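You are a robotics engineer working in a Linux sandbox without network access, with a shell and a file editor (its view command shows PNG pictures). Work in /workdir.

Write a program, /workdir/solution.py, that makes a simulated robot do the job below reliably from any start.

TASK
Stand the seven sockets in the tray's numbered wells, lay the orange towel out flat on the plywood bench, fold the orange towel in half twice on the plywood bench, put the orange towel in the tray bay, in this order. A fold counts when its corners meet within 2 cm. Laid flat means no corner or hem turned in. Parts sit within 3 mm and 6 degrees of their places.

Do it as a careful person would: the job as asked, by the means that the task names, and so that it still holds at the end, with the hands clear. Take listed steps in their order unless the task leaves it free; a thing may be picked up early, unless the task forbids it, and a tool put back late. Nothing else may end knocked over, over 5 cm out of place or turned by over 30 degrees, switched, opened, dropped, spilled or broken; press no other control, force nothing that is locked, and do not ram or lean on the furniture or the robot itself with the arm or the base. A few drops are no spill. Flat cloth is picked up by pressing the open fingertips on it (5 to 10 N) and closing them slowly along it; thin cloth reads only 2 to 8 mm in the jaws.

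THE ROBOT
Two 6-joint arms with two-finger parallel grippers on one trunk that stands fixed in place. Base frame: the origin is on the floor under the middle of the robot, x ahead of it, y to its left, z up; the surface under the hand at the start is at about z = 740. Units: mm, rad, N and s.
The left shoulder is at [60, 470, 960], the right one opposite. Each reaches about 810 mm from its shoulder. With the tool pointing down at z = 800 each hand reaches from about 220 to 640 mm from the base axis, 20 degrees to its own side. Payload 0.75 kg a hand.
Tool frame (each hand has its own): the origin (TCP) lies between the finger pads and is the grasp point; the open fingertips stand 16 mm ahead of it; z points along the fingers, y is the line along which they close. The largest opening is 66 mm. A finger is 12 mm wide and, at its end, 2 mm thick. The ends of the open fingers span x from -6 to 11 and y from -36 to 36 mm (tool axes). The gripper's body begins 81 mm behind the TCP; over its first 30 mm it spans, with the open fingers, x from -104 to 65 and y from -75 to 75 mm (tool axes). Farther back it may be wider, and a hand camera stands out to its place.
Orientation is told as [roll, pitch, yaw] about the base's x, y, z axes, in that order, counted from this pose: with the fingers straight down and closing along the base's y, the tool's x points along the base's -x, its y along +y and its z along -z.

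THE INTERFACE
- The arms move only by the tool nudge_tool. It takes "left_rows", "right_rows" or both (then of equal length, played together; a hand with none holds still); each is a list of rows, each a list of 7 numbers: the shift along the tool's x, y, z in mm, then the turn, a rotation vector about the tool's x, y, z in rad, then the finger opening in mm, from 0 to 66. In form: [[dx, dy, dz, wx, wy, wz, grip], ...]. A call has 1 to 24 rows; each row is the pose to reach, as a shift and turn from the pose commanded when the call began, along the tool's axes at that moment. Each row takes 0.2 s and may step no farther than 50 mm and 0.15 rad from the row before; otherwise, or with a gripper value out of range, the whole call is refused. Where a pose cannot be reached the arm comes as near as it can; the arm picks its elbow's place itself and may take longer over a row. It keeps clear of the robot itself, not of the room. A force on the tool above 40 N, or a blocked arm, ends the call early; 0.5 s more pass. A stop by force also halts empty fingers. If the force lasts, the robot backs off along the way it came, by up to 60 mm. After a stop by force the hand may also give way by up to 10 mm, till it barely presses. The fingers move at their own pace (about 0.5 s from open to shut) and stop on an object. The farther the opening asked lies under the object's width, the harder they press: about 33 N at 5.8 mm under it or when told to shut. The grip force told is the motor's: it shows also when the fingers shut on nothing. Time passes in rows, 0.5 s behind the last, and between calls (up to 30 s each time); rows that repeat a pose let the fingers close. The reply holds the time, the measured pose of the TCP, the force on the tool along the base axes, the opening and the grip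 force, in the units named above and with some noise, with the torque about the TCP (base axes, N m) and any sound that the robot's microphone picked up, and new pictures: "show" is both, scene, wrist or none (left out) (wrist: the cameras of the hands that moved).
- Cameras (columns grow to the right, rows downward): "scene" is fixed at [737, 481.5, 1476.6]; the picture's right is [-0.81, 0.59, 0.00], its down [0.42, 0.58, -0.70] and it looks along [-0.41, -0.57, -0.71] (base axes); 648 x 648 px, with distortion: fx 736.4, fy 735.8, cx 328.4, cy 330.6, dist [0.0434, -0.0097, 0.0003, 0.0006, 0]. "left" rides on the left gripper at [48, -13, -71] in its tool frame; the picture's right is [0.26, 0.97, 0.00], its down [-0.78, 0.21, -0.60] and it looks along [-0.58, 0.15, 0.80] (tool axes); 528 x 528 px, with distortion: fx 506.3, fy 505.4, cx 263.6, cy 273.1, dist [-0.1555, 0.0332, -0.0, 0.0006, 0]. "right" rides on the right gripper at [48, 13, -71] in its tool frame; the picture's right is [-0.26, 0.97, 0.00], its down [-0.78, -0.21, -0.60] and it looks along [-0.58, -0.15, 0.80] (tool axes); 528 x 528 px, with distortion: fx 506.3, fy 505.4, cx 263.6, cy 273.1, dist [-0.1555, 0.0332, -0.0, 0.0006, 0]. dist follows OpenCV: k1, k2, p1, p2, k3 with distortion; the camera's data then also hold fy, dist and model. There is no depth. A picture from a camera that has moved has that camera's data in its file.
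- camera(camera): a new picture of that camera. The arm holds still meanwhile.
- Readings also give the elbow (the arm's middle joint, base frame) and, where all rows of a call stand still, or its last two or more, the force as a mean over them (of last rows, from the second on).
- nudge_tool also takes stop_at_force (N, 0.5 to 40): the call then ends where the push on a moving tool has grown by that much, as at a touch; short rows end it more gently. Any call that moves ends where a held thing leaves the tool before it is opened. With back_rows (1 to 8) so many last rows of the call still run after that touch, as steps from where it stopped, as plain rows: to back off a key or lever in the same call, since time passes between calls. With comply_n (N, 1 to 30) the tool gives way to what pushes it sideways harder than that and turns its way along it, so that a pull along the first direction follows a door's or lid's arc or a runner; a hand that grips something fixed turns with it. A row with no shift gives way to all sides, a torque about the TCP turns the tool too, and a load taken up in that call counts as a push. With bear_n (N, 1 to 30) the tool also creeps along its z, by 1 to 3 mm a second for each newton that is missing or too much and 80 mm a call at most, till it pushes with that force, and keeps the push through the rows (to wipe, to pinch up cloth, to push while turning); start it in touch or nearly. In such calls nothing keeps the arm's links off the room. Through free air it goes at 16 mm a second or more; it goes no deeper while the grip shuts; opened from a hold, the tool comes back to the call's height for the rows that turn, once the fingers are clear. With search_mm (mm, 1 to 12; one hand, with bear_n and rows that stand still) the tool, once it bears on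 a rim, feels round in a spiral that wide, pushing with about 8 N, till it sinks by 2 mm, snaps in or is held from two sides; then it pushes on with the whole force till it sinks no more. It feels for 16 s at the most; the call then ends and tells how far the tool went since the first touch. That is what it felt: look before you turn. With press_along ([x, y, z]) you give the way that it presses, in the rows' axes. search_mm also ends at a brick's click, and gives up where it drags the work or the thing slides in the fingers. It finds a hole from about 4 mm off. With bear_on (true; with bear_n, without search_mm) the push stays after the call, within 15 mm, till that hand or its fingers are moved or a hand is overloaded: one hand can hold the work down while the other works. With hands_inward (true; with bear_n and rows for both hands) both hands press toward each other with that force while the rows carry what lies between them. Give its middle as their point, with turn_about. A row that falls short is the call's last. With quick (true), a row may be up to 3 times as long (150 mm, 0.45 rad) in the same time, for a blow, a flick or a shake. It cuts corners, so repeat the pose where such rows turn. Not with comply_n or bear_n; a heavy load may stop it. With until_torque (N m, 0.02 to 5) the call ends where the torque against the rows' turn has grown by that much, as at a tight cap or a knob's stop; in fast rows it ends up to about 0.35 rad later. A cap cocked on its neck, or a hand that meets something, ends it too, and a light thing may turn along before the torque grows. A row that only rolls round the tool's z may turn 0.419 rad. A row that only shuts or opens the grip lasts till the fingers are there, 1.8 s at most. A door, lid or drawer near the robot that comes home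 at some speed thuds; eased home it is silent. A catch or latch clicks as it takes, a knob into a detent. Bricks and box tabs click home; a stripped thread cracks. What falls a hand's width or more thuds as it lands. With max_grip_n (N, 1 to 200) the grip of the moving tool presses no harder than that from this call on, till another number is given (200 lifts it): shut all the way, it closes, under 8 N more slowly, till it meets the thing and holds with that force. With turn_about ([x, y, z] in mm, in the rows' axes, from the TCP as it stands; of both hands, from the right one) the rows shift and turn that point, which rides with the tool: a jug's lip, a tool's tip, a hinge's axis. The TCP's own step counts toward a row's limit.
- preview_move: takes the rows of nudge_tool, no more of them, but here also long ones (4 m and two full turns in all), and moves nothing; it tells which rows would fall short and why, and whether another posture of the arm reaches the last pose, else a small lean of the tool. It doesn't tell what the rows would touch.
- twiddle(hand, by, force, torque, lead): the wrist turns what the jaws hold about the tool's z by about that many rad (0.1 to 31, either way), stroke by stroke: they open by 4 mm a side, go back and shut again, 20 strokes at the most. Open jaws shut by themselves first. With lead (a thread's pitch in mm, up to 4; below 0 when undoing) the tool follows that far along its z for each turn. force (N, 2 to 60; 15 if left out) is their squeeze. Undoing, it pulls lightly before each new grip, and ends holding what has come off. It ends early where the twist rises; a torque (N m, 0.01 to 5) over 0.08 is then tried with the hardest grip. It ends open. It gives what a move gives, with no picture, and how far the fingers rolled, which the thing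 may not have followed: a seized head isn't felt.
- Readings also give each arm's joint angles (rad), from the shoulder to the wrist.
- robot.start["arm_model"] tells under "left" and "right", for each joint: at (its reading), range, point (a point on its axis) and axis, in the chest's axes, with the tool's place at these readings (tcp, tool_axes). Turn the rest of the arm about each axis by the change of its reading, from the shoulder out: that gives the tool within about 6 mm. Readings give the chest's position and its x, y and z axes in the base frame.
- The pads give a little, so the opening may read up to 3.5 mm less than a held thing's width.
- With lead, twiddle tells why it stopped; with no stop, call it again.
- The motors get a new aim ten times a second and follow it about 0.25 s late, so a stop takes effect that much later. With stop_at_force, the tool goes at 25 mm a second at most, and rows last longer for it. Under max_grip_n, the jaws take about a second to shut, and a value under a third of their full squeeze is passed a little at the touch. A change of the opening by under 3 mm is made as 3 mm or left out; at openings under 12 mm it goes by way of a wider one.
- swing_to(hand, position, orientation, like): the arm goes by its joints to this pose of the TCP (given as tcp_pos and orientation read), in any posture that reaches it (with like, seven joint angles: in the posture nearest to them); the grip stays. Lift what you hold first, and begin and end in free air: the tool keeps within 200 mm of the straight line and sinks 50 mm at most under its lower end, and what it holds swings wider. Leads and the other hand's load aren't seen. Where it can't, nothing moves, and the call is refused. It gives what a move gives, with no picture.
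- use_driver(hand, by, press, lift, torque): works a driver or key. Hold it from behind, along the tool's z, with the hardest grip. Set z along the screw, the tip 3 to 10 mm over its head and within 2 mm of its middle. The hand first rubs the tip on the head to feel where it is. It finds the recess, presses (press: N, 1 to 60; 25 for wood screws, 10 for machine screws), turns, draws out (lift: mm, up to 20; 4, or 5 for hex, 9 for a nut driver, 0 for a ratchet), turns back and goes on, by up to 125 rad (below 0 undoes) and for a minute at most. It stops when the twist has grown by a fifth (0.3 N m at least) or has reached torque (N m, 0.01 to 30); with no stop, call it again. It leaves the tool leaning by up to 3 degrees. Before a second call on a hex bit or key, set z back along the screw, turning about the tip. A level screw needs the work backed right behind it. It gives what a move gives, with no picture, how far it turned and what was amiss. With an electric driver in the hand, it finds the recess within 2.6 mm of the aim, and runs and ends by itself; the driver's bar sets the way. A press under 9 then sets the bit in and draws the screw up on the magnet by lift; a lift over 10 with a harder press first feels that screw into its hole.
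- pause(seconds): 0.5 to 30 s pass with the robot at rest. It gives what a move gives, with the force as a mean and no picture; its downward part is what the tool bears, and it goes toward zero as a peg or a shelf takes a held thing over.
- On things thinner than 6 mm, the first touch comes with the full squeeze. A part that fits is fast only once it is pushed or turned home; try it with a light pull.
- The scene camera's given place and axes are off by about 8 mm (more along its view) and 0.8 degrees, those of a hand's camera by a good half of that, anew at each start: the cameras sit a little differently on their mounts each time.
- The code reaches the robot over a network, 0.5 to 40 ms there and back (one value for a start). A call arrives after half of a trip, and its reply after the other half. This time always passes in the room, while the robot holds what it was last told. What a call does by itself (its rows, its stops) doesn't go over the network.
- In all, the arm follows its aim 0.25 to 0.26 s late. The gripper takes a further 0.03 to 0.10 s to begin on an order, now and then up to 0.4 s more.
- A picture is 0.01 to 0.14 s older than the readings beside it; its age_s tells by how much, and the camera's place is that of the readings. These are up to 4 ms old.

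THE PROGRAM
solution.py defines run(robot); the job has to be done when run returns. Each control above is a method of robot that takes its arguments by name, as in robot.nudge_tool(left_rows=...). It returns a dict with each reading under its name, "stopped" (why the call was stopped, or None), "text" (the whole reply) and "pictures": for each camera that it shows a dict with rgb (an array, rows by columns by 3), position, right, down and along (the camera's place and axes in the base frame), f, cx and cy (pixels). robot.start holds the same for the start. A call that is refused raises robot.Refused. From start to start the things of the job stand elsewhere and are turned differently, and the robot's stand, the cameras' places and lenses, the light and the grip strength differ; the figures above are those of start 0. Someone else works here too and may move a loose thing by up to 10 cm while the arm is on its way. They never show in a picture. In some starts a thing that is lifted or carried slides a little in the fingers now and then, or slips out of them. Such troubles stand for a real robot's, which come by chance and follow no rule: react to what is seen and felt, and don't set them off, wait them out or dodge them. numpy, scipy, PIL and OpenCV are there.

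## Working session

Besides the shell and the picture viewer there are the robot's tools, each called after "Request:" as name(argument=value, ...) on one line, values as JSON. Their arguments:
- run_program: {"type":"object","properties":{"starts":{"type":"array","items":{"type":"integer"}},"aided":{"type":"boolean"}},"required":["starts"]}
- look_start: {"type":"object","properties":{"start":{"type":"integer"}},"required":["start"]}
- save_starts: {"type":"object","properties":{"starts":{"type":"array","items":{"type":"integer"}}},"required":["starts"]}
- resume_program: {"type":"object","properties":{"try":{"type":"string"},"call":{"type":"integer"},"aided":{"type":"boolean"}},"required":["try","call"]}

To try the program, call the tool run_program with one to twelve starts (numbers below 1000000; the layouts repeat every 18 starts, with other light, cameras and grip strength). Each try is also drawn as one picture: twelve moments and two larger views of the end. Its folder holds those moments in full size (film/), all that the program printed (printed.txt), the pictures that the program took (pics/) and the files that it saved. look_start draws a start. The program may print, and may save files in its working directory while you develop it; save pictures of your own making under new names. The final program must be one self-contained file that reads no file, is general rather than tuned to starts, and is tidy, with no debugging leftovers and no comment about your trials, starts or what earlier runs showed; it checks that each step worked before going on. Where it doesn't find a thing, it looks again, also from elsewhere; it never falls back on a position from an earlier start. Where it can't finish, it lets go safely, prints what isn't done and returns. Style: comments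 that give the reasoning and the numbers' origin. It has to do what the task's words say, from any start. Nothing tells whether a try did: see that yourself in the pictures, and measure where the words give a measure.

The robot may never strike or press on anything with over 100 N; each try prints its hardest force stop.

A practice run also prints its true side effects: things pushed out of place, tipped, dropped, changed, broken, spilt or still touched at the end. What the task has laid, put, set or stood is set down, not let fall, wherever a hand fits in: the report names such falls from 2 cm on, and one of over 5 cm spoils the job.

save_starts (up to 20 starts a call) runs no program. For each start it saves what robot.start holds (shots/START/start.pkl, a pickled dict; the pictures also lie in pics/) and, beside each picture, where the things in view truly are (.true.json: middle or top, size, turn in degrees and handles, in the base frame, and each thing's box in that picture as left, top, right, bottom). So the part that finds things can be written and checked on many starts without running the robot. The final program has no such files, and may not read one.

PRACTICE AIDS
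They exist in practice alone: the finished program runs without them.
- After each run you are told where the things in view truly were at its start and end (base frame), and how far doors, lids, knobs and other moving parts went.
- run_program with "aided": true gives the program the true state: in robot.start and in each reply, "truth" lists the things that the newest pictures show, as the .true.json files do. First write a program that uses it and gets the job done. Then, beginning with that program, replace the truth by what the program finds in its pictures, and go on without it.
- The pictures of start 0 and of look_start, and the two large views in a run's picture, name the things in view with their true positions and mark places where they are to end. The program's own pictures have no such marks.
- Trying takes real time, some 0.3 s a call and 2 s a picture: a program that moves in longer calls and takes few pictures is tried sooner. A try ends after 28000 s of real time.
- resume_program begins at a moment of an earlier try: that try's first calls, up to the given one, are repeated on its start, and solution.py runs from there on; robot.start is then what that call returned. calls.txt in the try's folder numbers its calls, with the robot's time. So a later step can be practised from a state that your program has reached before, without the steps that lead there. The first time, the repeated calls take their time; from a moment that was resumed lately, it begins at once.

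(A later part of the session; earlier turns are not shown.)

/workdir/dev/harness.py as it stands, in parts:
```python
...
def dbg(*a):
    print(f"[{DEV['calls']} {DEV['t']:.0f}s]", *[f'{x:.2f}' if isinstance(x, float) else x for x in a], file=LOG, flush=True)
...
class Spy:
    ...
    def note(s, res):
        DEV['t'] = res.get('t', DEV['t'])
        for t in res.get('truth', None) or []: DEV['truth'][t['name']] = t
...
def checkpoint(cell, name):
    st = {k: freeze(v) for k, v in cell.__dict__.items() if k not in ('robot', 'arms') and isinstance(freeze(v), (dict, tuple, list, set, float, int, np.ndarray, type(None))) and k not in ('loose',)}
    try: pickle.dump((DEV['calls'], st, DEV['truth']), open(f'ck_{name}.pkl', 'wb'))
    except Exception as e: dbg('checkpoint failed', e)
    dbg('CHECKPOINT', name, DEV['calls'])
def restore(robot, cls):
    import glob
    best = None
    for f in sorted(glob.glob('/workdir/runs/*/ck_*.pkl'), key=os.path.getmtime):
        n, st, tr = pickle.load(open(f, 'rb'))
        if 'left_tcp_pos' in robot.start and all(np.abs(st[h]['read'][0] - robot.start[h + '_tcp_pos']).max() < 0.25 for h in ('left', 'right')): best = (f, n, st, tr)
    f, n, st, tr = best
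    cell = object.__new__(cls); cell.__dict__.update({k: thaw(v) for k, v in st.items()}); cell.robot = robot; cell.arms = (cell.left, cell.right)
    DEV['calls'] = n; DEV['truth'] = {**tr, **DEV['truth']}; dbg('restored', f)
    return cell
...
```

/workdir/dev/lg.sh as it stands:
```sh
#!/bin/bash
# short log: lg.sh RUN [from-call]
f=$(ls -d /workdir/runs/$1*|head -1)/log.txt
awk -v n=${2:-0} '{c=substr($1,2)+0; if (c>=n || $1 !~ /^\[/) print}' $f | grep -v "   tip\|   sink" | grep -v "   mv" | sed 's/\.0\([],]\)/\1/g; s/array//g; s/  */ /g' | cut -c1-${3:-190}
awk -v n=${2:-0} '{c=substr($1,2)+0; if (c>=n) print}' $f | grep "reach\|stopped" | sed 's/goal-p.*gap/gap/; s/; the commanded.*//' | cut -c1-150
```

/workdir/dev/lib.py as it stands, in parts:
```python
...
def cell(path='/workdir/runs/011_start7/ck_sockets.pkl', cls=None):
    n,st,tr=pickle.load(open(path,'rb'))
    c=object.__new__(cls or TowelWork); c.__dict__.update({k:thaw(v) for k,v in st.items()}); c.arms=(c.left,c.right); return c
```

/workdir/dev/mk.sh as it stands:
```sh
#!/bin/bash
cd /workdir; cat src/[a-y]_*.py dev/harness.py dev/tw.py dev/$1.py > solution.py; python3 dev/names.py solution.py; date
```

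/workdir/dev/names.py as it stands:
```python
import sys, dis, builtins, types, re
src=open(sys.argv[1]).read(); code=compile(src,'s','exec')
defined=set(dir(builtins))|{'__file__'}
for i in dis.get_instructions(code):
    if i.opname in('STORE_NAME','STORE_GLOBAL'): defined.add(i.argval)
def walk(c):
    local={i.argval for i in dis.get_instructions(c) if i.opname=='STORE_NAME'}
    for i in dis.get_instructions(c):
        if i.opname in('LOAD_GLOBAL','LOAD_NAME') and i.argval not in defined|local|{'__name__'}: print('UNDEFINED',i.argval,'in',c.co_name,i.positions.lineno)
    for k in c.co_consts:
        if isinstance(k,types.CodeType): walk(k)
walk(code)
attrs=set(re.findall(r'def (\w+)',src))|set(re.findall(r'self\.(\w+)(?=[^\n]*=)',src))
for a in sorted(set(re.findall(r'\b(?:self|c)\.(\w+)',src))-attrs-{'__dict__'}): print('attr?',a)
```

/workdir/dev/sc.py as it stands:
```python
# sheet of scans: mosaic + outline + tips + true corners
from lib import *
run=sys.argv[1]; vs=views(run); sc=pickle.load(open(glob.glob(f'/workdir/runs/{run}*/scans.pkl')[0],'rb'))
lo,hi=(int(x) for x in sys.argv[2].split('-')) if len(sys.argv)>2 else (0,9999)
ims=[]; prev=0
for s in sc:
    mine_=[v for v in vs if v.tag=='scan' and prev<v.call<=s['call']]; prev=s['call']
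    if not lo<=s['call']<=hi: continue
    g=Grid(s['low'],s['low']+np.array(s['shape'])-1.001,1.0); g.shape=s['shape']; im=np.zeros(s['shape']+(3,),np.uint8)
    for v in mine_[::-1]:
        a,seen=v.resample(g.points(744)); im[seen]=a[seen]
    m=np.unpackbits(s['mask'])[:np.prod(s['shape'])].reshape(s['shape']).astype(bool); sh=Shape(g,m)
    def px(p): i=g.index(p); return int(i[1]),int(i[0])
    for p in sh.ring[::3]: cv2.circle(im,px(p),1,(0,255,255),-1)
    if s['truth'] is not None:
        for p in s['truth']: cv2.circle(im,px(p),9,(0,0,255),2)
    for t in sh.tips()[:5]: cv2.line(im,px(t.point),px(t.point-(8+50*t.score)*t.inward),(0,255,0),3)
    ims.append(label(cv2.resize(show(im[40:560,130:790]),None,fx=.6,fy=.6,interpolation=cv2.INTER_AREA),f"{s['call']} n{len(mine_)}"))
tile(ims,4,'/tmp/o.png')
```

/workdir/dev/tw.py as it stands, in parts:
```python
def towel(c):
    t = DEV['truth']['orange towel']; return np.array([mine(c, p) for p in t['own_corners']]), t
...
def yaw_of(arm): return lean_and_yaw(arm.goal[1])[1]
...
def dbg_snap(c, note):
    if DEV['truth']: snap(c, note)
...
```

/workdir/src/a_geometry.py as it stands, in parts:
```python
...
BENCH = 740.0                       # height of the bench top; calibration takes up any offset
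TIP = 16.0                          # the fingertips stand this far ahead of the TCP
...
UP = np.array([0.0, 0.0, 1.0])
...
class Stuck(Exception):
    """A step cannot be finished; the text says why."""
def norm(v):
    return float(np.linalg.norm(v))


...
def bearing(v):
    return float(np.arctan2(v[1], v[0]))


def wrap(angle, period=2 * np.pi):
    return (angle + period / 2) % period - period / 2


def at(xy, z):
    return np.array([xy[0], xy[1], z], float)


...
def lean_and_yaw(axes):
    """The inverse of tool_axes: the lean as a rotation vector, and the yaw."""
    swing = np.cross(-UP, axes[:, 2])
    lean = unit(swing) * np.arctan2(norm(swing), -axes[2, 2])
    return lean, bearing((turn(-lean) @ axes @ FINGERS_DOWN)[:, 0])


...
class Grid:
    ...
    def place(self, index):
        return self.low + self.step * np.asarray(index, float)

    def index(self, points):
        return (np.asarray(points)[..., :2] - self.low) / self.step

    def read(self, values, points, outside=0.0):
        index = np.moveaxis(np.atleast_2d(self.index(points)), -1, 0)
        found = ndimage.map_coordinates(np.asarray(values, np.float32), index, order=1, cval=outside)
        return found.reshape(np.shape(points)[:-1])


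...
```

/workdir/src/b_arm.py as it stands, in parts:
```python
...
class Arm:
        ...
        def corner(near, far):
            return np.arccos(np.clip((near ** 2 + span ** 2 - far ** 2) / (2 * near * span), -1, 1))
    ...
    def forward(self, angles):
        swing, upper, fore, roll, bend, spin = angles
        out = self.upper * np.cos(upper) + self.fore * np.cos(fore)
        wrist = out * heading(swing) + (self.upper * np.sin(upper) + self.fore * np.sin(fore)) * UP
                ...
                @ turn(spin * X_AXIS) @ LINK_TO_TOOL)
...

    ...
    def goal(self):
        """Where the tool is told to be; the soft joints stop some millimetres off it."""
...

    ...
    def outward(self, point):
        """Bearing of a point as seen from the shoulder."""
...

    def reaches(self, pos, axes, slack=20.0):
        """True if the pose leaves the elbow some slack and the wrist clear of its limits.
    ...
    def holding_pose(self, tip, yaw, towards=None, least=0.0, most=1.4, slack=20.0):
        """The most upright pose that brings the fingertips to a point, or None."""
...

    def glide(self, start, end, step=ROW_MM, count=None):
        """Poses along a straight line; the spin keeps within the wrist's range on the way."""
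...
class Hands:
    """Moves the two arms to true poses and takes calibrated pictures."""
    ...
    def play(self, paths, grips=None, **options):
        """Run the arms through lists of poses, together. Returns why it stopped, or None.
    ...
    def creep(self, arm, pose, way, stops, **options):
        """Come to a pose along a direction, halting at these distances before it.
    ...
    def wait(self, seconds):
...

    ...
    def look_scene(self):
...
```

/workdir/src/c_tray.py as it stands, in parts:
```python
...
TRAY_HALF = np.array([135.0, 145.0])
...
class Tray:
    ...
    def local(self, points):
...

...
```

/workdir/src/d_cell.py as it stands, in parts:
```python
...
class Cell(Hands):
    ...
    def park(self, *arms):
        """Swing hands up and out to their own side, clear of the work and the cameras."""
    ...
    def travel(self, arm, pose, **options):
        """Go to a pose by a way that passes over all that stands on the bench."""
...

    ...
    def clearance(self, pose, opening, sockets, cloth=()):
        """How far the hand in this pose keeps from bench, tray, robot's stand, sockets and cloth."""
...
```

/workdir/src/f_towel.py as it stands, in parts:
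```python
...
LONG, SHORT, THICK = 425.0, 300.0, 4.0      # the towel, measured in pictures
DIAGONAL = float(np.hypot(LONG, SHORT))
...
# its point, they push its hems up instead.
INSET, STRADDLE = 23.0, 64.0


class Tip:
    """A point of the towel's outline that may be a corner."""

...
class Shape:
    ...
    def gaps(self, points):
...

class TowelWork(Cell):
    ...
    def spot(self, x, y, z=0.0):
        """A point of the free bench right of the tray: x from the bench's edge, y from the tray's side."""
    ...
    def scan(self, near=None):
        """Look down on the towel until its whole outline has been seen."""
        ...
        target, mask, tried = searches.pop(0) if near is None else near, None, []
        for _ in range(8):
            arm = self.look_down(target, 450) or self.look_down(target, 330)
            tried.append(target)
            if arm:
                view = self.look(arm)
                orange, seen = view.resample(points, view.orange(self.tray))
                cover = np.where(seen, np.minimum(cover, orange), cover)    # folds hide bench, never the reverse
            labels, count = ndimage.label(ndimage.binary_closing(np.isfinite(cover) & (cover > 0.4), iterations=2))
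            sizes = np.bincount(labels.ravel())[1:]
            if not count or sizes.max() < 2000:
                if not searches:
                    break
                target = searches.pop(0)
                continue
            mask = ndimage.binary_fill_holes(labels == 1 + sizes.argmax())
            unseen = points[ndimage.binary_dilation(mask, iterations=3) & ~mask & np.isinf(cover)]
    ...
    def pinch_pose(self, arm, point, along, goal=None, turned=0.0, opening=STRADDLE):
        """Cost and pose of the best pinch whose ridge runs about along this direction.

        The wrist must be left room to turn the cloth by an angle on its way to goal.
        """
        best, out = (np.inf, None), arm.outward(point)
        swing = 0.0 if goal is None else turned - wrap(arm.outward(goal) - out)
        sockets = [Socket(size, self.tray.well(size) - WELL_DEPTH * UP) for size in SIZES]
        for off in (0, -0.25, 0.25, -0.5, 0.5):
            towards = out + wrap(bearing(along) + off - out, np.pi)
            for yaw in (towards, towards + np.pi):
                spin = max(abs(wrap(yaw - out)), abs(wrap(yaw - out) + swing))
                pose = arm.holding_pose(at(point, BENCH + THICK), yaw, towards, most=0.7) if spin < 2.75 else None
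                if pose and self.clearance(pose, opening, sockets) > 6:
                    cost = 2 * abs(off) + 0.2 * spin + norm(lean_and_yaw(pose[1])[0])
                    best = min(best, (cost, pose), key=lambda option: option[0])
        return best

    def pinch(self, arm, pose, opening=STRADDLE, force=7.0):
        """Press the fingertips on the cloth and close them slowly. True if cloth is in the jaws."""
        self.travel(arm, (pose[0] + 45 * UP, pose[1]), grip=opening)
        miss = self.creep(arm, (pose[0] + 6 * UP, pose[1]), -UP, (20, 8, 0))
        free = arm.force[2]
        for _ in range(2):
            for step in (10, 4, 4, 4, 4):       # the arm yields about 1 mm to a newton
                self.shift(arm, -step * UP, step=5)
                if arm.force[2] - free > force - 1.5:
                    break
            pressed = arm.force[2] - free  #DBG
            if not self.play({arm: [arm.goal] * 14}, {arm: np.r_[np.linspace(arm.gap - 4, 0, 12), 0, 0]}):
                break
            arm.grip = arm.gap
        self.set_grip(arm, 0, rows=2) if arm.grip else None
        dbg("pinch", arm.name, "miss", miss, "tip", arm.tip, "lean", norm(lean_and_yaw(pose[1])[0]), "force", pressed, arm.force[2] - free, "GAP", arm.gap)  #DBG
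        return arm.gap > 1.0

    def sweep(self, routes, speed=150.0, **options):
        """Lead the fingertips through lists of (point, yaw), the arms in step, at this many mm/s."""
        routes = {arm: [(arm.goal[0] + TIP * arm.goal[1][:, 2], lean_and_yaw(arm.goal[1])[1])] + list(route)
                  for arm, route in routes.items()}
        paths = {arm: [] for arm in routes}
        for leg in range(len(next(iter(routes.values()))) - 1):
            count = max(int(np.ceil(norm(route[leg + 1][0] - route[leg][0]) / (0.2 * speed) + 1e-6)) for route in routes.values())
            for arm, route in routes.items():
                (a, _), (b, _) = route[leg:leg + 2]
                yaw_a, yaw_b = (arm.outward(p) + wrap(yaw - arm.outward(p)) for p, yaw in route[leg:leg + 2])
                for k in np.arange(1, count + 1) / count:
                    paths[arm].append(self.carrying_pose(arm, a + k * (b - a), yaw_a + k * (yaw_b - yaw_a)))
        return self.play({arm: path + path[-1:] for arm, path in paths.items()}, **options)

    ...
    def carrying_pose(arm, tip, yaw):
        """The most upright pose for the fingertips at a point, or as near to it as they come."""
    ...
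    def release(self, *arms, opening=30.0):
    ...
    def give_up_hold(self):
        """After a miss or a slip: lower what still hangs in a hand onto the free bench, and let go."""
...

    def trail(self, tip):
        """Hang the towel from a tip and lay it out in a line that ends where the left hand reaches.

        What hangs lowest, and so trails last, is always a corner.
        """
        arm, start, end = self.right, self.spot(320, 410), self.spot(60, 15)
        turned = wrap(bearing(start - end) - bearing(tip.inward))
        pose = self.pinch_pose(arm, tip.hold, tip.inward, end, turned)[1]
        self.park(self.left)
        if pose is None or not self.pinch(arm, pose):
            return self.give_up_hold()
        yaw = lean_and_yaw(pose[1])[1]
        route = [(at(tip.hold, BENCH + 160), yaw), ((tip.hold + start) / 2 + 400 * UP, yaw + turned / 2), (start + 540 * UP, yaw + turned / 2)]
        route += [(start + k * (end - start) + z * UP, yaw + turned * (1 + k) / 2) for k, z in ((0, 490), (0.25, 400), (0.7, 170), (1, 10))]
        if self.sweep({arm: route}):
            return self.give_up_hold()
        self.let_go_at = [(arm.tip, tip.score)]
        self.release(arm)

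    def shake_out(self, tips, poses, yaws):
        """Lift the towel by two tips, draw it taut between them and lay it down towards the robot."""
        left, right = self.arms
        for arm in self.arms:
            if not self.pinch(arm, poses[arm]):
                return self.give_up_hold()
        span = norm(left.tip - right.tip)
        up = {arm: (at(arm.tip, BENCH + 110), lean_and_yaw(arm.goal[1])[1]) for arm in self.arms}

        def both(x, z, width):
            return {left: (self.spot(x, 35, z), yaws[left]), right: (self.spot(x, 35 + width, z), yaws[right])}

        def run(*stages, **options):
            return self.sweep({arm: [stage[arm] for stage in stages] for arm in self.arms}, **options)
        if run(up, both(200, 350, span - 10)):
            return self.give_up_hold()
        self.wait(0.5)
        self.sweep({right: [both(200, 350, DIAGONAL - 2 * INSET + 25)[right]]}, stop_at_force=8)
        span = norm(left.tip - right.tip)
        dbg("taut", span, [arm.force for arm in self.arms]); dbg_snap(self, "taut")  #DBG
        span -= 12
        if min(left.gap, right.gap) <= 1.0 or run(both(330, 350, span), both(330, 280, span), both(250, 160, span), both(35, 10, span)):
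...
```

View /tmp/o.png

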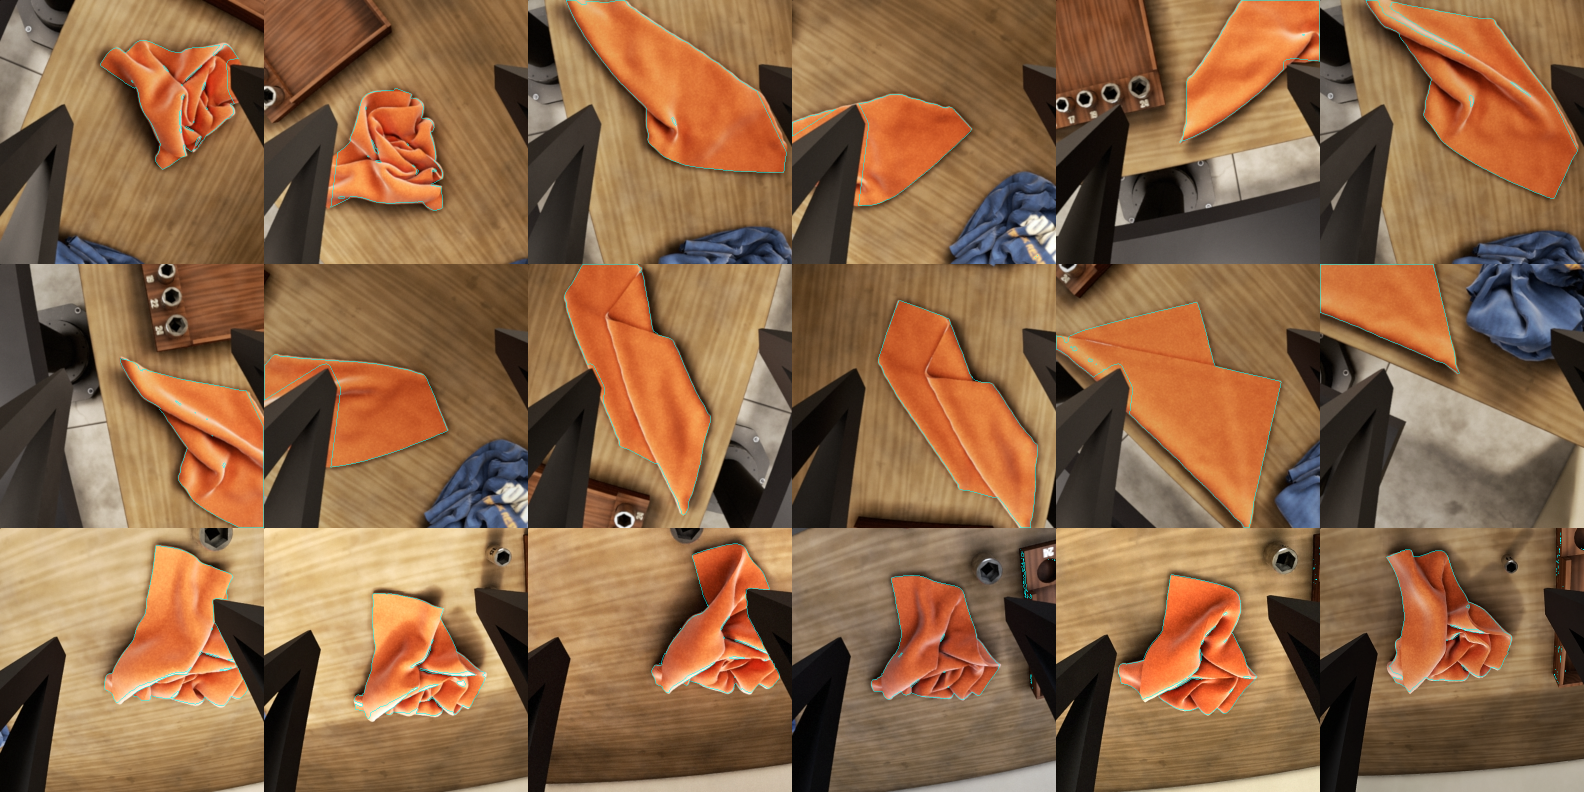

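```bash
cd /workdir && python3 - <<'EOF'
p='src/f_towel.py'; s=open(p).read()
s=s.replace("ndimage.binary_closing(np.isfinite(cover) & (cover > 0.4), iterations=2))","ndimage.binary_closing(np.isfinite(cover) & (cover > 0.4), iterations=3))")
s=s.replace("if pose and self.clearance(pose, opening, sockets) > 6:","if pose and self.clearance((pose[0] + 3 * UP, pose[1]), opening, sockets) > 3:")
a=s.index('    def pinch(self'); b=s.index('    def sweep(self')
s=s[:a]+'''    def pinch(self, arm, pose, opening=STRADDLE, force=5.0):
        """Press the fingertips on the cloth and close them slowly. True if cloth is in the jaws."""
        self.travel(arm, (pose[0] + 45 * UP, pose[1]), grip=opening)
        miss = self.creep(arm, (pose[0] + 3 * UP, pose[1]), -UP, (20, 8, 0))
        down = [float(k) for k in arm.command[1].T @ -UP]
        for _ in range(3):      # cloth that slides off a pad is taken for a loss, and halts the fingers
            grips = np.r_[[arm.gap] * 5, np.linspace(arm.gap - 4, 0, 12), 0, 0]
            if not self.play({arm: [arm.goal] * len(grips)}, {arm: grips}, bear_n=force, press_along=down):
                break
        dbg("pinch", arm.name, "miss", miss, "tip", arm.tip, "lean", norm(lean_and_yaw(pose[1])[0]), "force", arm.force, "GAP", arm.gap)  #DBG
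        return arm.gap > 1.0

'''+s[b:]
a=s.index('    def trail(self'); 
s=s[:a]+'''    def trail(self, tip):
        """Hang the towel from a tip and lay it out in a line that ends where the left hand reaches.

        What hangs lowest, and so trails last, is always a corner.
        """
        arm, start, end = self.right, self.spot(320, 410), self.spot(55, 15)
        turned = wrap(bearing(start - end) - bearing(tip.inward))
        pose = self.pinch_pose(arm, tip.hold, tip.inward, end, turned)[1]
        self.park(self.left)
        if pose is None or not self.pinch(arm, pose):
            return self.give_up_hold()
        yaw = lean_and_yaw(pose[1])[1]
        route = [(at(tip.hold, BENCH + 160), yaw), ((tip.hold + start) / 2 + 400 * UP, yaw + turned / 2), (start + 540 * UP, yaw + turned / 2)]
        route += [(start + k * (end - start) + z * UP, yaw + turned * (1 + k) / 2) for k, z in ((0, 490), (0.25, 400), (0.7, 170), (1, 10))]
        if self.sweep({arm: route}):
            return self.give_up_hold()
        self.let_go_at = [(arm.tip, tip.score)]
        self.release(arm)

    def abreast(self, yaws, *stages, **options):
        """Lead both hands through stages of (x, height, distance between them), side by side."""
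        return self.sweep({arm: [(self.spot(x, SIDE + span * (arm is self.right), z), yaws[arm]) for x, z, span in stages]
                           for arm in self.arms}, **options)

    def lift_by_two(self, poses):
        """Pinch with both hands and raise them a little. True if both hold the towel."""
        return (all(self.pinch(arm, poses[arm]) for arm in self.arms)
                and not self.sweep({arm: [(at(arm.tip, BENCH + 90), lean_and_yaw(arm.goal[1])[1])] for arm in self.arms})
                and min(arm.gap for arm in self.arms) > 1.0)

    def shake_out(self, tips, poses, yaws):
        """Lift the towel by two tips, draw it taut between them and lay it down towards the robot."""
        left, right = self.arms
        if not self.lift_by_two(poses) or self.abreast(yaws, (200, 350, norm(left.tip - right.tip) - 15)):
            return self.give_up_hold()
        self.wait(0.5)
        self.sweep({right: [(self.spot(200, SIDE + DIAGONAL - 2 * INSET + 20, 350), yaws[right])]}, stop_at_force=6)
        span = norm(left.tip - right.tip)
        dbg("taut", span, [arm.force for arm in self.arms]); dbg_snap(self, "taut")  #DBG
        span -= 12
        far = next(x for x in range(390, 150, -5) if left.holding_pose(self.spot(x, SIDE, 320), yaws[left], left.outward(self.spot(x, SIDE)), most=1.7, slack=10))
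        dbg("far", far)  #DBG
        if min(left.gap, right.gap) <= 1.0 or self.abreast(yaws, (far, 340, span), (far, 300, span), (far - 130, 200, span), (NEAR, 10, span)):
            return self.give_up_hold()
        self.let_go_at = [(arm.tip, tip.score) for arm, tip in zip(self.arms, tips)]
        self.release(left, right)

    # ---- spreading ----

    @staticmethod
    def flaws(shape):
        """How far the towel falls short of its full rectangle, at its worst place."""
        box = shape.box()
        sides = np.linalg.norm(box - np.roll(box, -1, 0), axis=1)
        rim = np.vstack([np.linspace(a, b, 12) for a, b in zip(box, np.roll(box, -1, 0))])
        return max(LONG - sides.max(), SHORT - sides.min(), shape.gaps(rim).max())

    def pair_poses(self, a, b):
        """Each hand's pinch of two tips and its yaw for laying them down; None if out of reach."""
        line, poses, yaws = bearing(b.point - a.point), {}, {}
        for arm, tip, inward in ((self.left, a, line), (self.right, b, line + np.pi)):
            # With the line between the hands along the bench's edge, the cloth leaves each hand half forward.
            turned = wrap(-np.pi / 2 - line) + wrap(inward + arm.side * np.pi / 4 - bearing(tip.inward))
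            poses[arm] = self.pinch_pose(arm, tip.hold, tip.inward, self.spot(NEAR, 230 - 195 * arm.side), turned)[1]
            if poses[arm] is None:
                return None
            yaws[arm] = lean_and_yaw(poses[arm][1])[1] + turned
        return poses, yaws

    def best_pair(self, tips):
        """The two tips that promise most, with their pinches; None if no pair is worth a try."""
        options = []
        for a in tips:
            for b in tips:
                span = norm(a.point - b.point)
                if span > SHORT + 10 and (a.point - b.point)[1] > 0.3 * span:
                    # A long hem is the aim. Only opposite corners lie farther apart; laid down
                    # from those, the towel shows all four.
                    if span > LONG + 20:
                        options.append((0.1 + 0.02 * (a.score + b.score) + 1e-4 * span, a, b))
                    else:
                        options.append((np.interp(span, (SHORT + 10, LONG - 30), (0.4, 1)) * a.score * b.score, a, b))
        for worth, a, b in sorted(options, key=lambda option: -option[0]):
            plan = worth > 0.06 and self.pair_poses(a, b)
            if plan:
                dbg("PAIR", worth, a.point, b.point)  #DBG
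                return ((a, b), *plan)
        return None

    def spread(self):
        """Handle the towel until it lies flat; returns its shape."""
        for _ in range(8):
            shape = self.scan()
            dbg("flaws", self.flaws(shape))  #DBG
            if self.flaws(shape) < 12:
                return shape
            tips = shape.tips()
            for point, score in self.let_go_at:     # a corner stays creased from the pinch
                for tip in sorted(tips, key=lambda tip: norm(tip.hold - point))[:1]:
                    tip.score = max(tip.score, 0.9 * score) if norm(tip.hold - point) < 30 else tip.score
            self.let_go_at = []
            pair = self.best_pair(tips)
            if pair:
                if norm(pair[0][0].point - pair[0][1].point) > LONG + 20:
                    pair[0][0].score = pair[0][1].score = 1.0
                self.shake_out(*pair)
            else:
                self.trail(max(tips, key=lambda tip: (0.15 + tip.score) * norm(tip.point - shape.middle) ** 2
                               * (self.pinch_pose(self.right, tip.hold, tip.inward)[1] is not None)))
        raise Stuck("the towel does not lie flat")
'''
s=s.replace("INSET, STRADDLE = 23.0, 64.0\n","INSET, STRADDLE = 23.0, 64.0\n# Where the left hand lays its corner, from the bench's edge and from the tray's side: this it\n# reaches wherever the tray stands, clear of the tray and of the robot's stand.\nNEAR, SIDE = 42.0, 32.0\n")
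open(p,'w').write(s)
EOF
cat > dev/t4.py <<'EOF'
def experiment(robot):
    c = restore(robot, TowelWork); L, R = c.arms; c.let_go_at = []
    s = c.spread(); dbg('box', s.box())
    c.park(L, R); checkpoint(c, 'flat')
EOF
dev/mk.sh t4
```

```text
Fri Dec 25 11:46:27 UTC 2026
```

Request:
resume_program(try="011_start7", call=246, aided=true)

```text
start 7: the program ran to its end; ended at 868 s after 184 calls; force stops 0; side effects: none; picture: runs/017_start7/film.png
truly, at the start (base frame, mm): eleven millimetre socket middle [296.0, -11.0, 758.0], turned 20.0 degrees; thirteen millimetre socket middle [345.0, -321.0, 759.0], turned 14.0 degrees; fifteen millimetre socket middle [342.0, 53.0, 760.0], turned 80.0 degrees; seventeen millimetre socket middle [289.0, 154.0, 760.0], turned -101.0 degrees; nineteen millimetre socket middle [296.0, 104.0, 761.0], turned 170.0 degrees; twenty-two millimetre socket middle [310.0, -58.0, 762.0], turned -64.0 degrees; twenty-four millimetre socket middle [311.0, -169.0, 762.0], turned 144.0 degrees; orange towel middle [505.0, -298.0, 760.0], its own corners [[544.0, -317.0, 743.0], [581.0, -206.0, 743.0], [344.0, -308.0, 743.0], [519.0, -434.0, 743.0]], 27% lying open; plywood bench top [600.0, -140.0, 740.0], turned 90.0 degrees; tray bay top [527.0, 23.0, 748.0], turned -90.0 degrees; call-out tray middle [502.0, 23.0, 760.0], turned -90.0 degrees; red tape gun middle [459.0, 269.0, 769.0], turned 2.0 degrees
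truly, at the end (base frame, mm): eleven millimetre socket middle [403.0, 145.0, 766.0], turned 40.0 degrees; thirteen millimetre socket middle [402.0, 114.0, 767.0], turned 42.0 degrees; fifteen millimetre socket middle [305.0, 112.0, 751.0], turned 155.0 degrees; seventeen millimetre socket middle [402.0, 43.0, 768.0], turned -81.0 degrees; nineteen millimetre socket middle [403.0, 2.0, 769.0], turned -179.0 degrees; twenty-two millimetre socket middle [402.0, -42.0, 770.0], turned -68.0 degrees; twenty-four millimetre socket middle [402.0, -89.0, 770.0], turned 135.0 degrees; orange towel middle [326.0, -356.0, 755.0], its own corners [[354.0, -562.0, 746.0], [331.0, -512.0, 751.0], [254.0, -188.0, 745.0], [395.0, -201.0, 745.0]], 33% lying open; plywood bench top [600.0, -140.0, 740.0], turned 90.0 degrees; tray bay top [528.0, 23.0, 748.0], turned -90.0 degrees; blue t-shirt middle [476.0, -743.0, 768.0], its own corners (two of the hem, then the upper outer ends) [[391.0, -744.0, 741.0], [502.0, -706.0, 741.0], [375.0, -883.0, 748.0], [429.0, -622.0, 741.0]], the middle of its top edge [619.0, -807.0, 742.0], 21% lying open; call-out tray middle [502.0, 23.0, 760.0], turned -90.0 degrees
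Traceback (most recent call last):
  File "solution.py", line 1597, in run
    try: experiment(Spy(robot))
         ~~~~~~~~~~^^^^^^^^^^^^
  File "solution.py", line 1629, in experiment
    s = c.spread(); dbg('box', s.box())
  File "solution.py", line 1534, in spread
    raise Stuck("the towel does not lie flat")
<run_path>.Stuck: the towel does not lie flat
```

```bash
cd /workdir; dev/lg.sh 017 246 170 | grep -v "^ \|flaws"| head -90; cd dev; python3 sc.py 017
```

```text
[246 359s] restored /workdir/runs/011_start7/ck_sockets.pkl
[250 366s] SCAN area 0.26 open 0.27 top 803.00 [[545, -319, 743], [582, -208, 743], [345, -310, 743], [519, -436, 743]] [117. 258. 215.6 119.6]
[256 385s] pinch right miss [-0.3 0.2 0.4] tip [ 359.9 -292.6 738.8] lean 0.00 force [-1.2 2.8 7.4] GAP 3.70
[267 408s] SCAN area 0.44 open 0.46 top 789.00 [[627, -526, 749], [438, -403, 743], [297, -147, 752], [457, -270, 743]] [226.4 291.5 201.4 307.9]
[267 408s] PAIR 0.17 [ 300.2 -152.3 740. ] [ 625.5 -525.4 740. ]
[272 424s] pinch left miss [ 2. -2.4 2.8] tip [ 310.2 -178.4 741.7] lean 0.52 force [-1.9 2.5 5.9] GAP 4.40
[277 444s] pinch right miss [-3.1 1.5 -2.3] tip [ 609.8 -509. 741.1] lean 0.00 force [0.2 0. 7.7] GAP 6.10
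[281 452s] taut 488.46 [([ 2.1, -3.3, -1.3]), ([-3.7, 2.6, -3.5])]
[282 452s] TOWEL taut [[439, -655, 1110], [474, -482, 890], [442, -131, 1054], [462, -307, 873]] open 0.18 top 1110.00 sides [282.1 388.8 253.3 421.6] [4.4, 4.1]
[282 452s] far 285
[290 468s] SCAN area 0.40 open 0.42 top 771.00 [[327, -657, 771], [450, -473, 750], [334, -119, 748], [439, -294, 743]] [223.1 371.9 203.3 381.6]
[290 468s] PAIR 0.17 [ 332.6 -119.2 740. ] [ 448.1 -473.3 740. ]
[295 486s] pinch left miss [-0.7 0.6 -0.5] tip [ 328.7 -149.3 742.4] lean 0.42 force [ 0.3 -3.2 6. ] GAP 5.10
[300 501s] pinch right miss [0.9 0.5 0.1] tip [ 425.6 -470.1 741.4] lean 0.00 force [-1.3 1.3 6.8] GAP 4.40
[304 512s] taut 366.05 [([ 0.5, -2.6, -0.1]), ([1.5, 1.9, 0.4])]
[305 512s] TOWEL taut [[508, -559, 844], [436, -544, 1098], [420, -151, 1061], [489, -159, 821]] open 0.16 top 1098.00 sides [264.4 395.1 249.8 401.2] [3.7, 3.7]
[305 512s] far 285
[313 538s] SCAN area 0.78 open 0.80 top 767.00 [[483, -573, 743], [318, -546, 751], [293, -120, 758], [524, -136, 743]] [167.2 426.9 232. 438.8]
[313 538s] PAIR 0.35 [ 297.9 -132.1 740. ] [ 256.9 -541.9 740. ]
[318 566s] pinch left miss [-0.4 0.2 0.3] tip [ 317.5 -148. 746.4] lean 0.40 force [ 0.4 -0.8 5.2] GAP 7.50
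[324 587s] pinch right miss [-0.3 0.3 0.2] tip [ 274.3 -527. 738.3] lean 0.00 force [0.3 1.2 0.5] GAP 3.10
[328 596s] taut 396.47 [([ 0.4, -2.6, 0.2]), ([ 1.5, 1.1, -0.5])]
[329 596s] TOWEL taut [[446, -588, 902], [492, -560, 1087], [422, -141, 1059], [473, -157, 878]] open 0.15 top 1119.00 sides [192.7 425.9 188.7 432.4] [7.1, 3.1]
[329 596s] far 285
[337 619s] SCAN area 0.53 open 0.54 top 785.00 [[426, -583, 743], [348, -553, 772], [274, -136, 785], [451, -148, 743]] [ 88.5 422.9 182.2 435.7]
[337 619s] PAIR 0.30 [ 258.6 -118.9 740. ] [ 287.4 -556.4 740. ]
[342 632s] pinch left miss [-1. 2.3 -4.1] tip [ 270.6 -140.9 741.6] lean 0.30 force [-1. 4.9 6.8] GAP 5.10
[349 655s] pinch right miss [-0.6 0.9 -0.1] tip [ 304.1 -540.9 738.2] lean 0.00 force [-2.6 0.4 8.4] GAP 4.10
[353 664s] taut 406.72 [([-1.1, 0.1, -0.8]), ([1.8, 2.1, 0.6])]
[354 664s] TOWEL taut [[502, -599, 909], [485, -562, 1109], [425, -161, 1107], [460, -169, 875]] open 0.14 top 1141.00 sides [204.1 405.6 234.8 433.5] [4.8, 4.1]
[354 664s] far 285
[362 686s] SCAN area 0.55 open 0.55 top 772.00 [[422, -599, 743], [339, -573, 772], [300, -146, 767], [472, -166, 743]] [ 91.7 427.9 174.7 435.8]
[362 686s] PAIR 0.17 [ 326.2 -139. 740. ] [ 420.3 -597.3 740. ]
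[367 699s] pinch left miss [ 0.6 -2.6 4.4] tip [ 329.2 -168.2 747.2] lean 0.56 force [ 1.1 -0.9 7.7] GAP 8.20
[374 718s] pinch right miss [-0.1 0.7 -0.3] tip [ 406.2 -579.7 737.9] lean 0.00 force [-2.7 1.5 10.2] GAP 2.40
[378 728s] taut 472.48 [([ 1.7, -6.3, -0.6]), ([ 0. , 4.2, -0.3])]
[379 728s] TOWEL taut [[451, -642, 1099], [432, -509, 877], [433, -152, 1061], [456, -232, 975]] open 0.19 top 1110.00 sides [259.5 401.6 119.7 428.4] [6.8, 2]
[379 728s] far 285
[387 745s] SCAN area 0.34 open 0.36 top 785.00 [[318, -600, 753], [336, -499, 743], [216, -158, 727], [360, -203, 743]] [103.1 362.2 151.4 400.2]
[387 745s] PAIR 0.28 [ 308.6 -125.1 740. ] [ 416.7 -519.9 740. ]
[392 759s] pinch left miss [-0.2 -0.3 2.1] tip [ 300.5 -150.3 741.7] lean 0.52 force [-2.2 8.1 8.1] GAP 4.80
[397 775s] pinch right miss [ 0.7 0. -0.2] tip [ 397.1 -508.7 745.5] lean 0.00 force [1.4 1. 7. ] GAP 7.80
[401 787s] taut 391.33 [([-1.1, 0.4, -0.8]), ([ 0.8, 2.3, -0.4])]
[402 787s] TOWEL taut [[443, -542, 931], [453, -523, 1062], [403, -166, 1001], [461, -238, 985]] open 0.18 top 1103.00 sides [132.7 365.7 93.8 309.2] [4.1, 5.4]
[402 787s] far 285
[410 803s] SCAN area 0.27 open 0.29 top 784.00 [[365, -549, 746], [309, -483, 748], [247, -185, 742], [370, -215, 745]] [ 85.8 304.6 126.4 334. ]
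[410 803s] PAIR 0.23 [ 284.1 -132.5 740. ] [ 279. -573.5 740. ]
[415 820s] pinch left miss [-0.9 -0.2 -0.8] tip [ 294.1 -154.4 741.2] lean 0.40 force [0.8 1.4 5.9] GAP 4.80
[422 841s] pinch right miss [ 0.8 0.2 -0.3] tip [ 287.9 -551.3 738. ] lean 0.00 force [-1.8 0.4 5.6] GAP 3.70
[426 850s] taut 406.05 [([-2.5, 1.1, -2.1]), ([1.8, 1.6, 1.9])]
[427 850s] TOWEL taut [[439, -557, 963], [464, -515, 1076], [421, -171, 999], [478, -229, 1008]] open 0.20 top 1128.00 sides [123.1 355.2 81.8 333.2] [4.4, 3.7]
[427 850s] far 285
[430 868s] Traceback (most recent call last):
<run_path>.Stuck: the towel does not lie flat

[430 868s] real time 1219.67
[304 512s]    mv r tip [ 453.7 -534.9 1084. ] gap 3.70 stopped in row 3 (right hand): the force on the tool changed by as much as was asked
[328 596s]    mv r tip [ 454.9 -564.3 1086.9] gap 3.10 stopped in row 3 (right hand): the force on the tool changed by as much as was asked
[347 646s]    mv r tip [ 303.4 -540.1  738.1] gap 37.40 stopped in row 10 (right hand): the held thing left the tool
[348 648s]    mv r tip [ 304.  -540.7  738.3] gap 29.60 stopped in row 7 (right hand): the held thing left the tool
[353 664s]    mv r tip [ 455.6 -574.5 1086.7] gap 4.10 stopped in row 3 (right hand): the force on the tool changed by as much as was asked
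[373 713s]    mv r tip [ 406.5 -578.5  738.1] gap 39.80 stopped in row 10 (right hand): the held thing left the tool
[401 787s]    mv r tip [ 457.4 -558.6 1085.8] gap 5.40 stopped in row 3 (right hand): the force on the tool changed by as much as was asked
[421 836s]    mv r tip [ 288.  -551.2  737.9] gap 9.20 stopped in row 15 (right hand): the held thing left the tool
[426 850s]    mv r tip [ 458.4 -573.  1085.5] gap 3.70 stopped in row 3 (right hand): the force on the tool changed by as much as was asked
```

View /tmp/o.png

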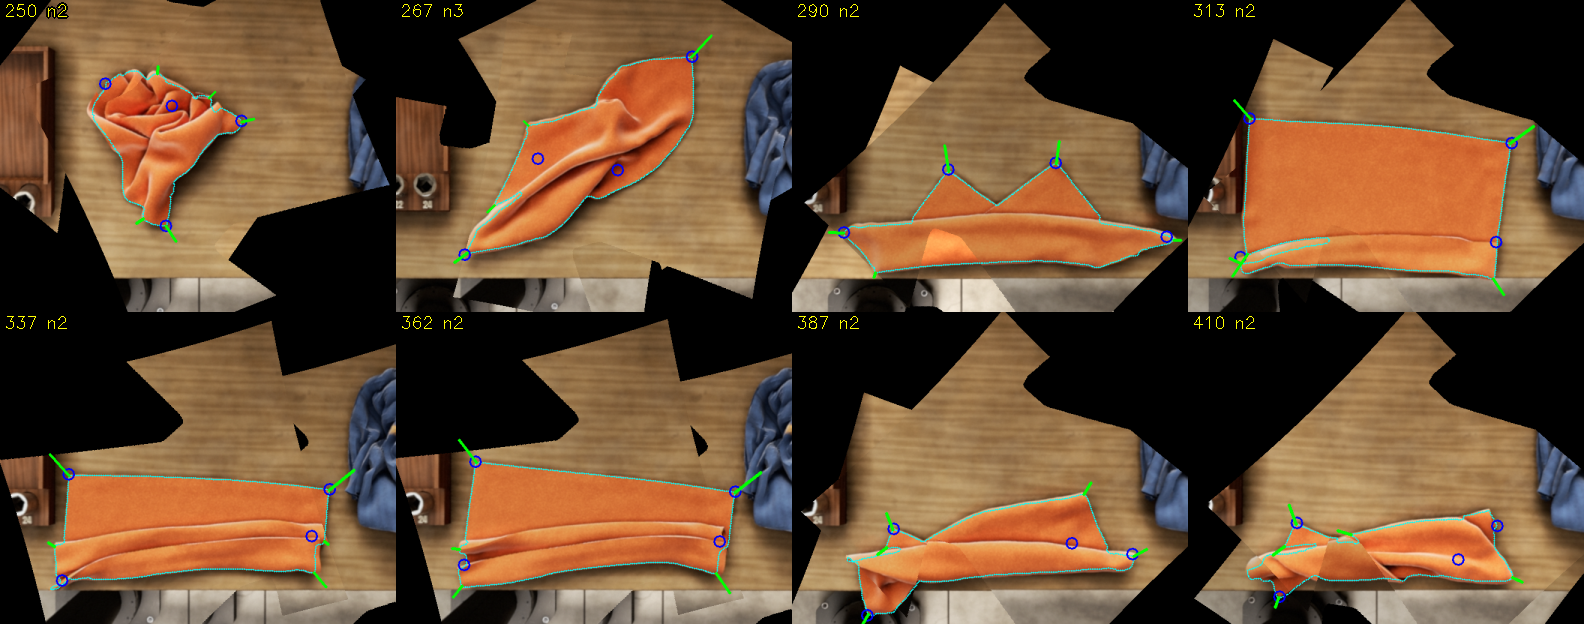

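```bash
cd /workdir && python3 - <<'EOF'
p='dev/harness.py'; s=open(p).read()
s=s.replace("def restore(robot, cls):","def restore(robot, cls, base=None, call=0):")
s=s.replace("    f, n, st, tr = best\n","    if base: best = (base, call, *pickle.load(open(glob.glob(f'/workdir/runs/{base}*/ck_*.pkl')[0], 'rb'))[1:])\n    f, n, st, tr = best\n")
s=s.replace("    DEV['calls'] = n; DEV['truth']","""    if base:
        for arm in cell.arms: arm.note(robot.start); arm.command = arm.read; arm.grip = 0.0 if arm.gap < 20 else arm.gap
    cell.let_go_at = []
    DEV['calls'] = n; DEV['truth']""")
open(p,'w').write(s)
EOF
cat >> dev/tw.py <<'EOF'
def spots(c, P): q = c.tray.local(P); return np.c_[q[:, 0] + 250, -TRAY_HALF[1] - q[:, 1], q[:, 2]].round().astype(int).tolist()
def tell(c, note):
    c.look_scene(); P, t = towel(c); dbg('TOWEL', note, spots(c, P), 'open', t.get('lies_open'), 'top', t.get('top_z'), 'tips', spots(c, np.array([a.tip for a in c.arms])), [a.gap for a in c.arms]); return P
EOF
cat > dev/t6.py <<'EOF'
def experiment(robot):
    c = restore(robot, TowelWork, '011_start7', 305); L, R = c.arms
    yaws = {a: yaw_of(a) for a in c.arms}; dbg('yaws', list(yaws.values()))
    def pose(arm, x, z, span, axes=None):
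        tip = c.spot(x, SIDE + span * (arm is R), z)
        return c.carrying_pose(arm, tip, yaws[arm]) if axes is None else (tip - TIP * axes[:, 2], axes)
    def go(stages, **o):
        paths = {a: [a.goal] for a in c.arms}
        for x, z, n, like in stages:
            for a in c.arms:
                paths[a] += a.glide(paths[a][-1], pose(a, x, z, span, like and pose(a, *like, span)[1]), count=n)
        t = DEV['t']; s = c.play({a: p[1:] + p[-1:] for a, p in paths.items()}, **o); dbg('go', s, len(paths[L]), DEV['t'] - t)
    span = 400
    c.abreast(yaws, (200, 350, span), stop_at_force=12); c.wait(1); tell(c, 'hang')
    far = 280
    go([(far, 340, 6, None)]); c.wait(1.5); tell(c, 'far')
    go([(far, 275, 3, None), (NEAR, 10, 14, None)]); tell(c, 'static')
    for far, z0, n, back, quick in ((270, 340, 5, 8, 0), (270, 380, 5, 9, 0), (265, 340, 2, 5, 1), (265, 380, 2, 5, 1), (265, 330, 3, 6, 1), (265, 400, 2, 4, 1)):
        go([(NEAR, z0, 12, (far, z0))]); c.wait(1.5)
        if quick:
            paths = {a: [a.goal] for a in c.arms}
            for x, z, k, like in [(far, z0, n, (far, z0)), (NEAR + 60, 90, back - 1, None), (NEAR, 10, 4, None)]:
                for a in c.arms: paths[a] += a.glide(paths[a][-1], pose(a, x, z, span, like and pose(a, *like, span)[1]), count=k)
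            keep = Hands.within_limits; Hands.within_limits = staticmethod(lambda p: p)
            t = DEV['t']
            try: s = c.play({a: p[1:] + p[-1:] for a, p in paths.items()}, quick=True); dbg('go', s, len(paths[L]), DEV['t'] - t)
            except Exception as e: dbg('refused', str(e)[:200]); break
            finally: Hands.within_limits = staticmethod(keep)
        else: go([(far, z0, n, (far, z0)), (NEAR, 10, back + 1, None)])
        tell(c, f'swing {far} {z0} {n} {back} {quick}')
        if min(L.gap, R.gap) < 1: return
    for xb, xm, zm in ((20, 200, 135), (20, 230, 135), (20, 170, 135)):
        go([(120, 330, 12, None), (xb, 320, 4, None)]); c.wait(2); tell(c, 'hang')
        go([(xb, 285, 2, None), (xm, zm, 10, None)]); tell(c, 'half')
        go([(xb + 50, 10, 10, None)]); tell(c, f'fold {xb} {xm} {zm}')
    c.release(L, R); c.park(L, R); tell(c, 'released'); c.scan()
EOF
dev/mk.sh t6
```

```text
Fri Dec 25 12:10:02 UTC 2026
```

Request:
resume_program(try="017_start7", call=305, aided=true)

```text
start 7: the program ran to its end; ended at 636 s after 64 calls; force stops 0; side effects: none; picture: runs/018_start7/film.png
truly, at the start (base frame, mm): eleven millimetre socket middle [296.0, -11.0, 758.0], turned 20.0 degrees; thirteen millimetre socket middle [345.0, -321.0, 759.0], turned 14.0 degrees; fifteen millimetre socket middle [342.0, 53.0, 760.0], turned 80.0 degrees; seventeen millimetre socket middle [289.0, 154.0, 760.0], turned -101.0 degrees; nineteen millimetre socket middle [296.0, 104.0, 761.0], turned 170.0 degrees; twenty-two millimetre socket middle [310.0, -58.0, 762.0], turned -64.0 degrees; twenty-four millimetre socket middle [311.0, -169.0, 762.0], turned 144.0 degrees; orange towel middle [505.0,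 -298.0, 760.0], its own corners [[544.0, -317.0, 743.0], [581.0, -206.0, 743.0], [344.0, -308.0, 743.0], [519.0, -434.0, 743.0]], 27% lying open; plywood bench top [600.0, -140.0, 740.0], turned 90.0 degrees; tray bay top [527.0, 23.0, 748.0], turned -90.0 degrees; call-out tray middle [502.0, 23.0, 760.0], turned -90.0 degrees; red tape gun middle [459.0, 269.0, 769.0], turned 2.0 degrees
truly, at the end (base frame, mm): eleven millimetre socket middle [403.0, 145.0, 766.0], turned 40.0 degrees; thirteen millimetre socket middle [402.0, 114.0, 767.0], turned 42.0 degrees; fifteen millimetre socket middle [305.0, 112.0, 751.0], turned 155.0 degrees; seventeen millimetre socket middle [402.0, 43.0, 768.0], turned -81.0 degrees; nineteen millimetre socket middle [403.0, 2.0, 769.0], turned -179.0 degrees; twenty-two millimetre socket middle [402.0, -42.0, 770.0], turned -68.0 degrees; twenty-four millimetre socket middle [402.0, -89.0, 770.0], turned 135.0 degrees; orange towel middle [349.0, -361.0, 749.0], its own corners [[278.0, -571.0, 748.0], [306.0, -578.0, 760.0], [352.0, -160.0, 759.0], [336.0, -159.0, 743.0]], 46% lying open; plywood bench top [600.0, -140.0, 740.0], turned 90.0 degrees; tray bay top [528.0, 23.0, 748.0], turned -90.0 degrees; red tape gun middle [459.0, 269.0, 769.0], turned 2.0 degrees; call-out tray middle [502.0, 23.0, 760.0], turned -90.0 degrees
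```

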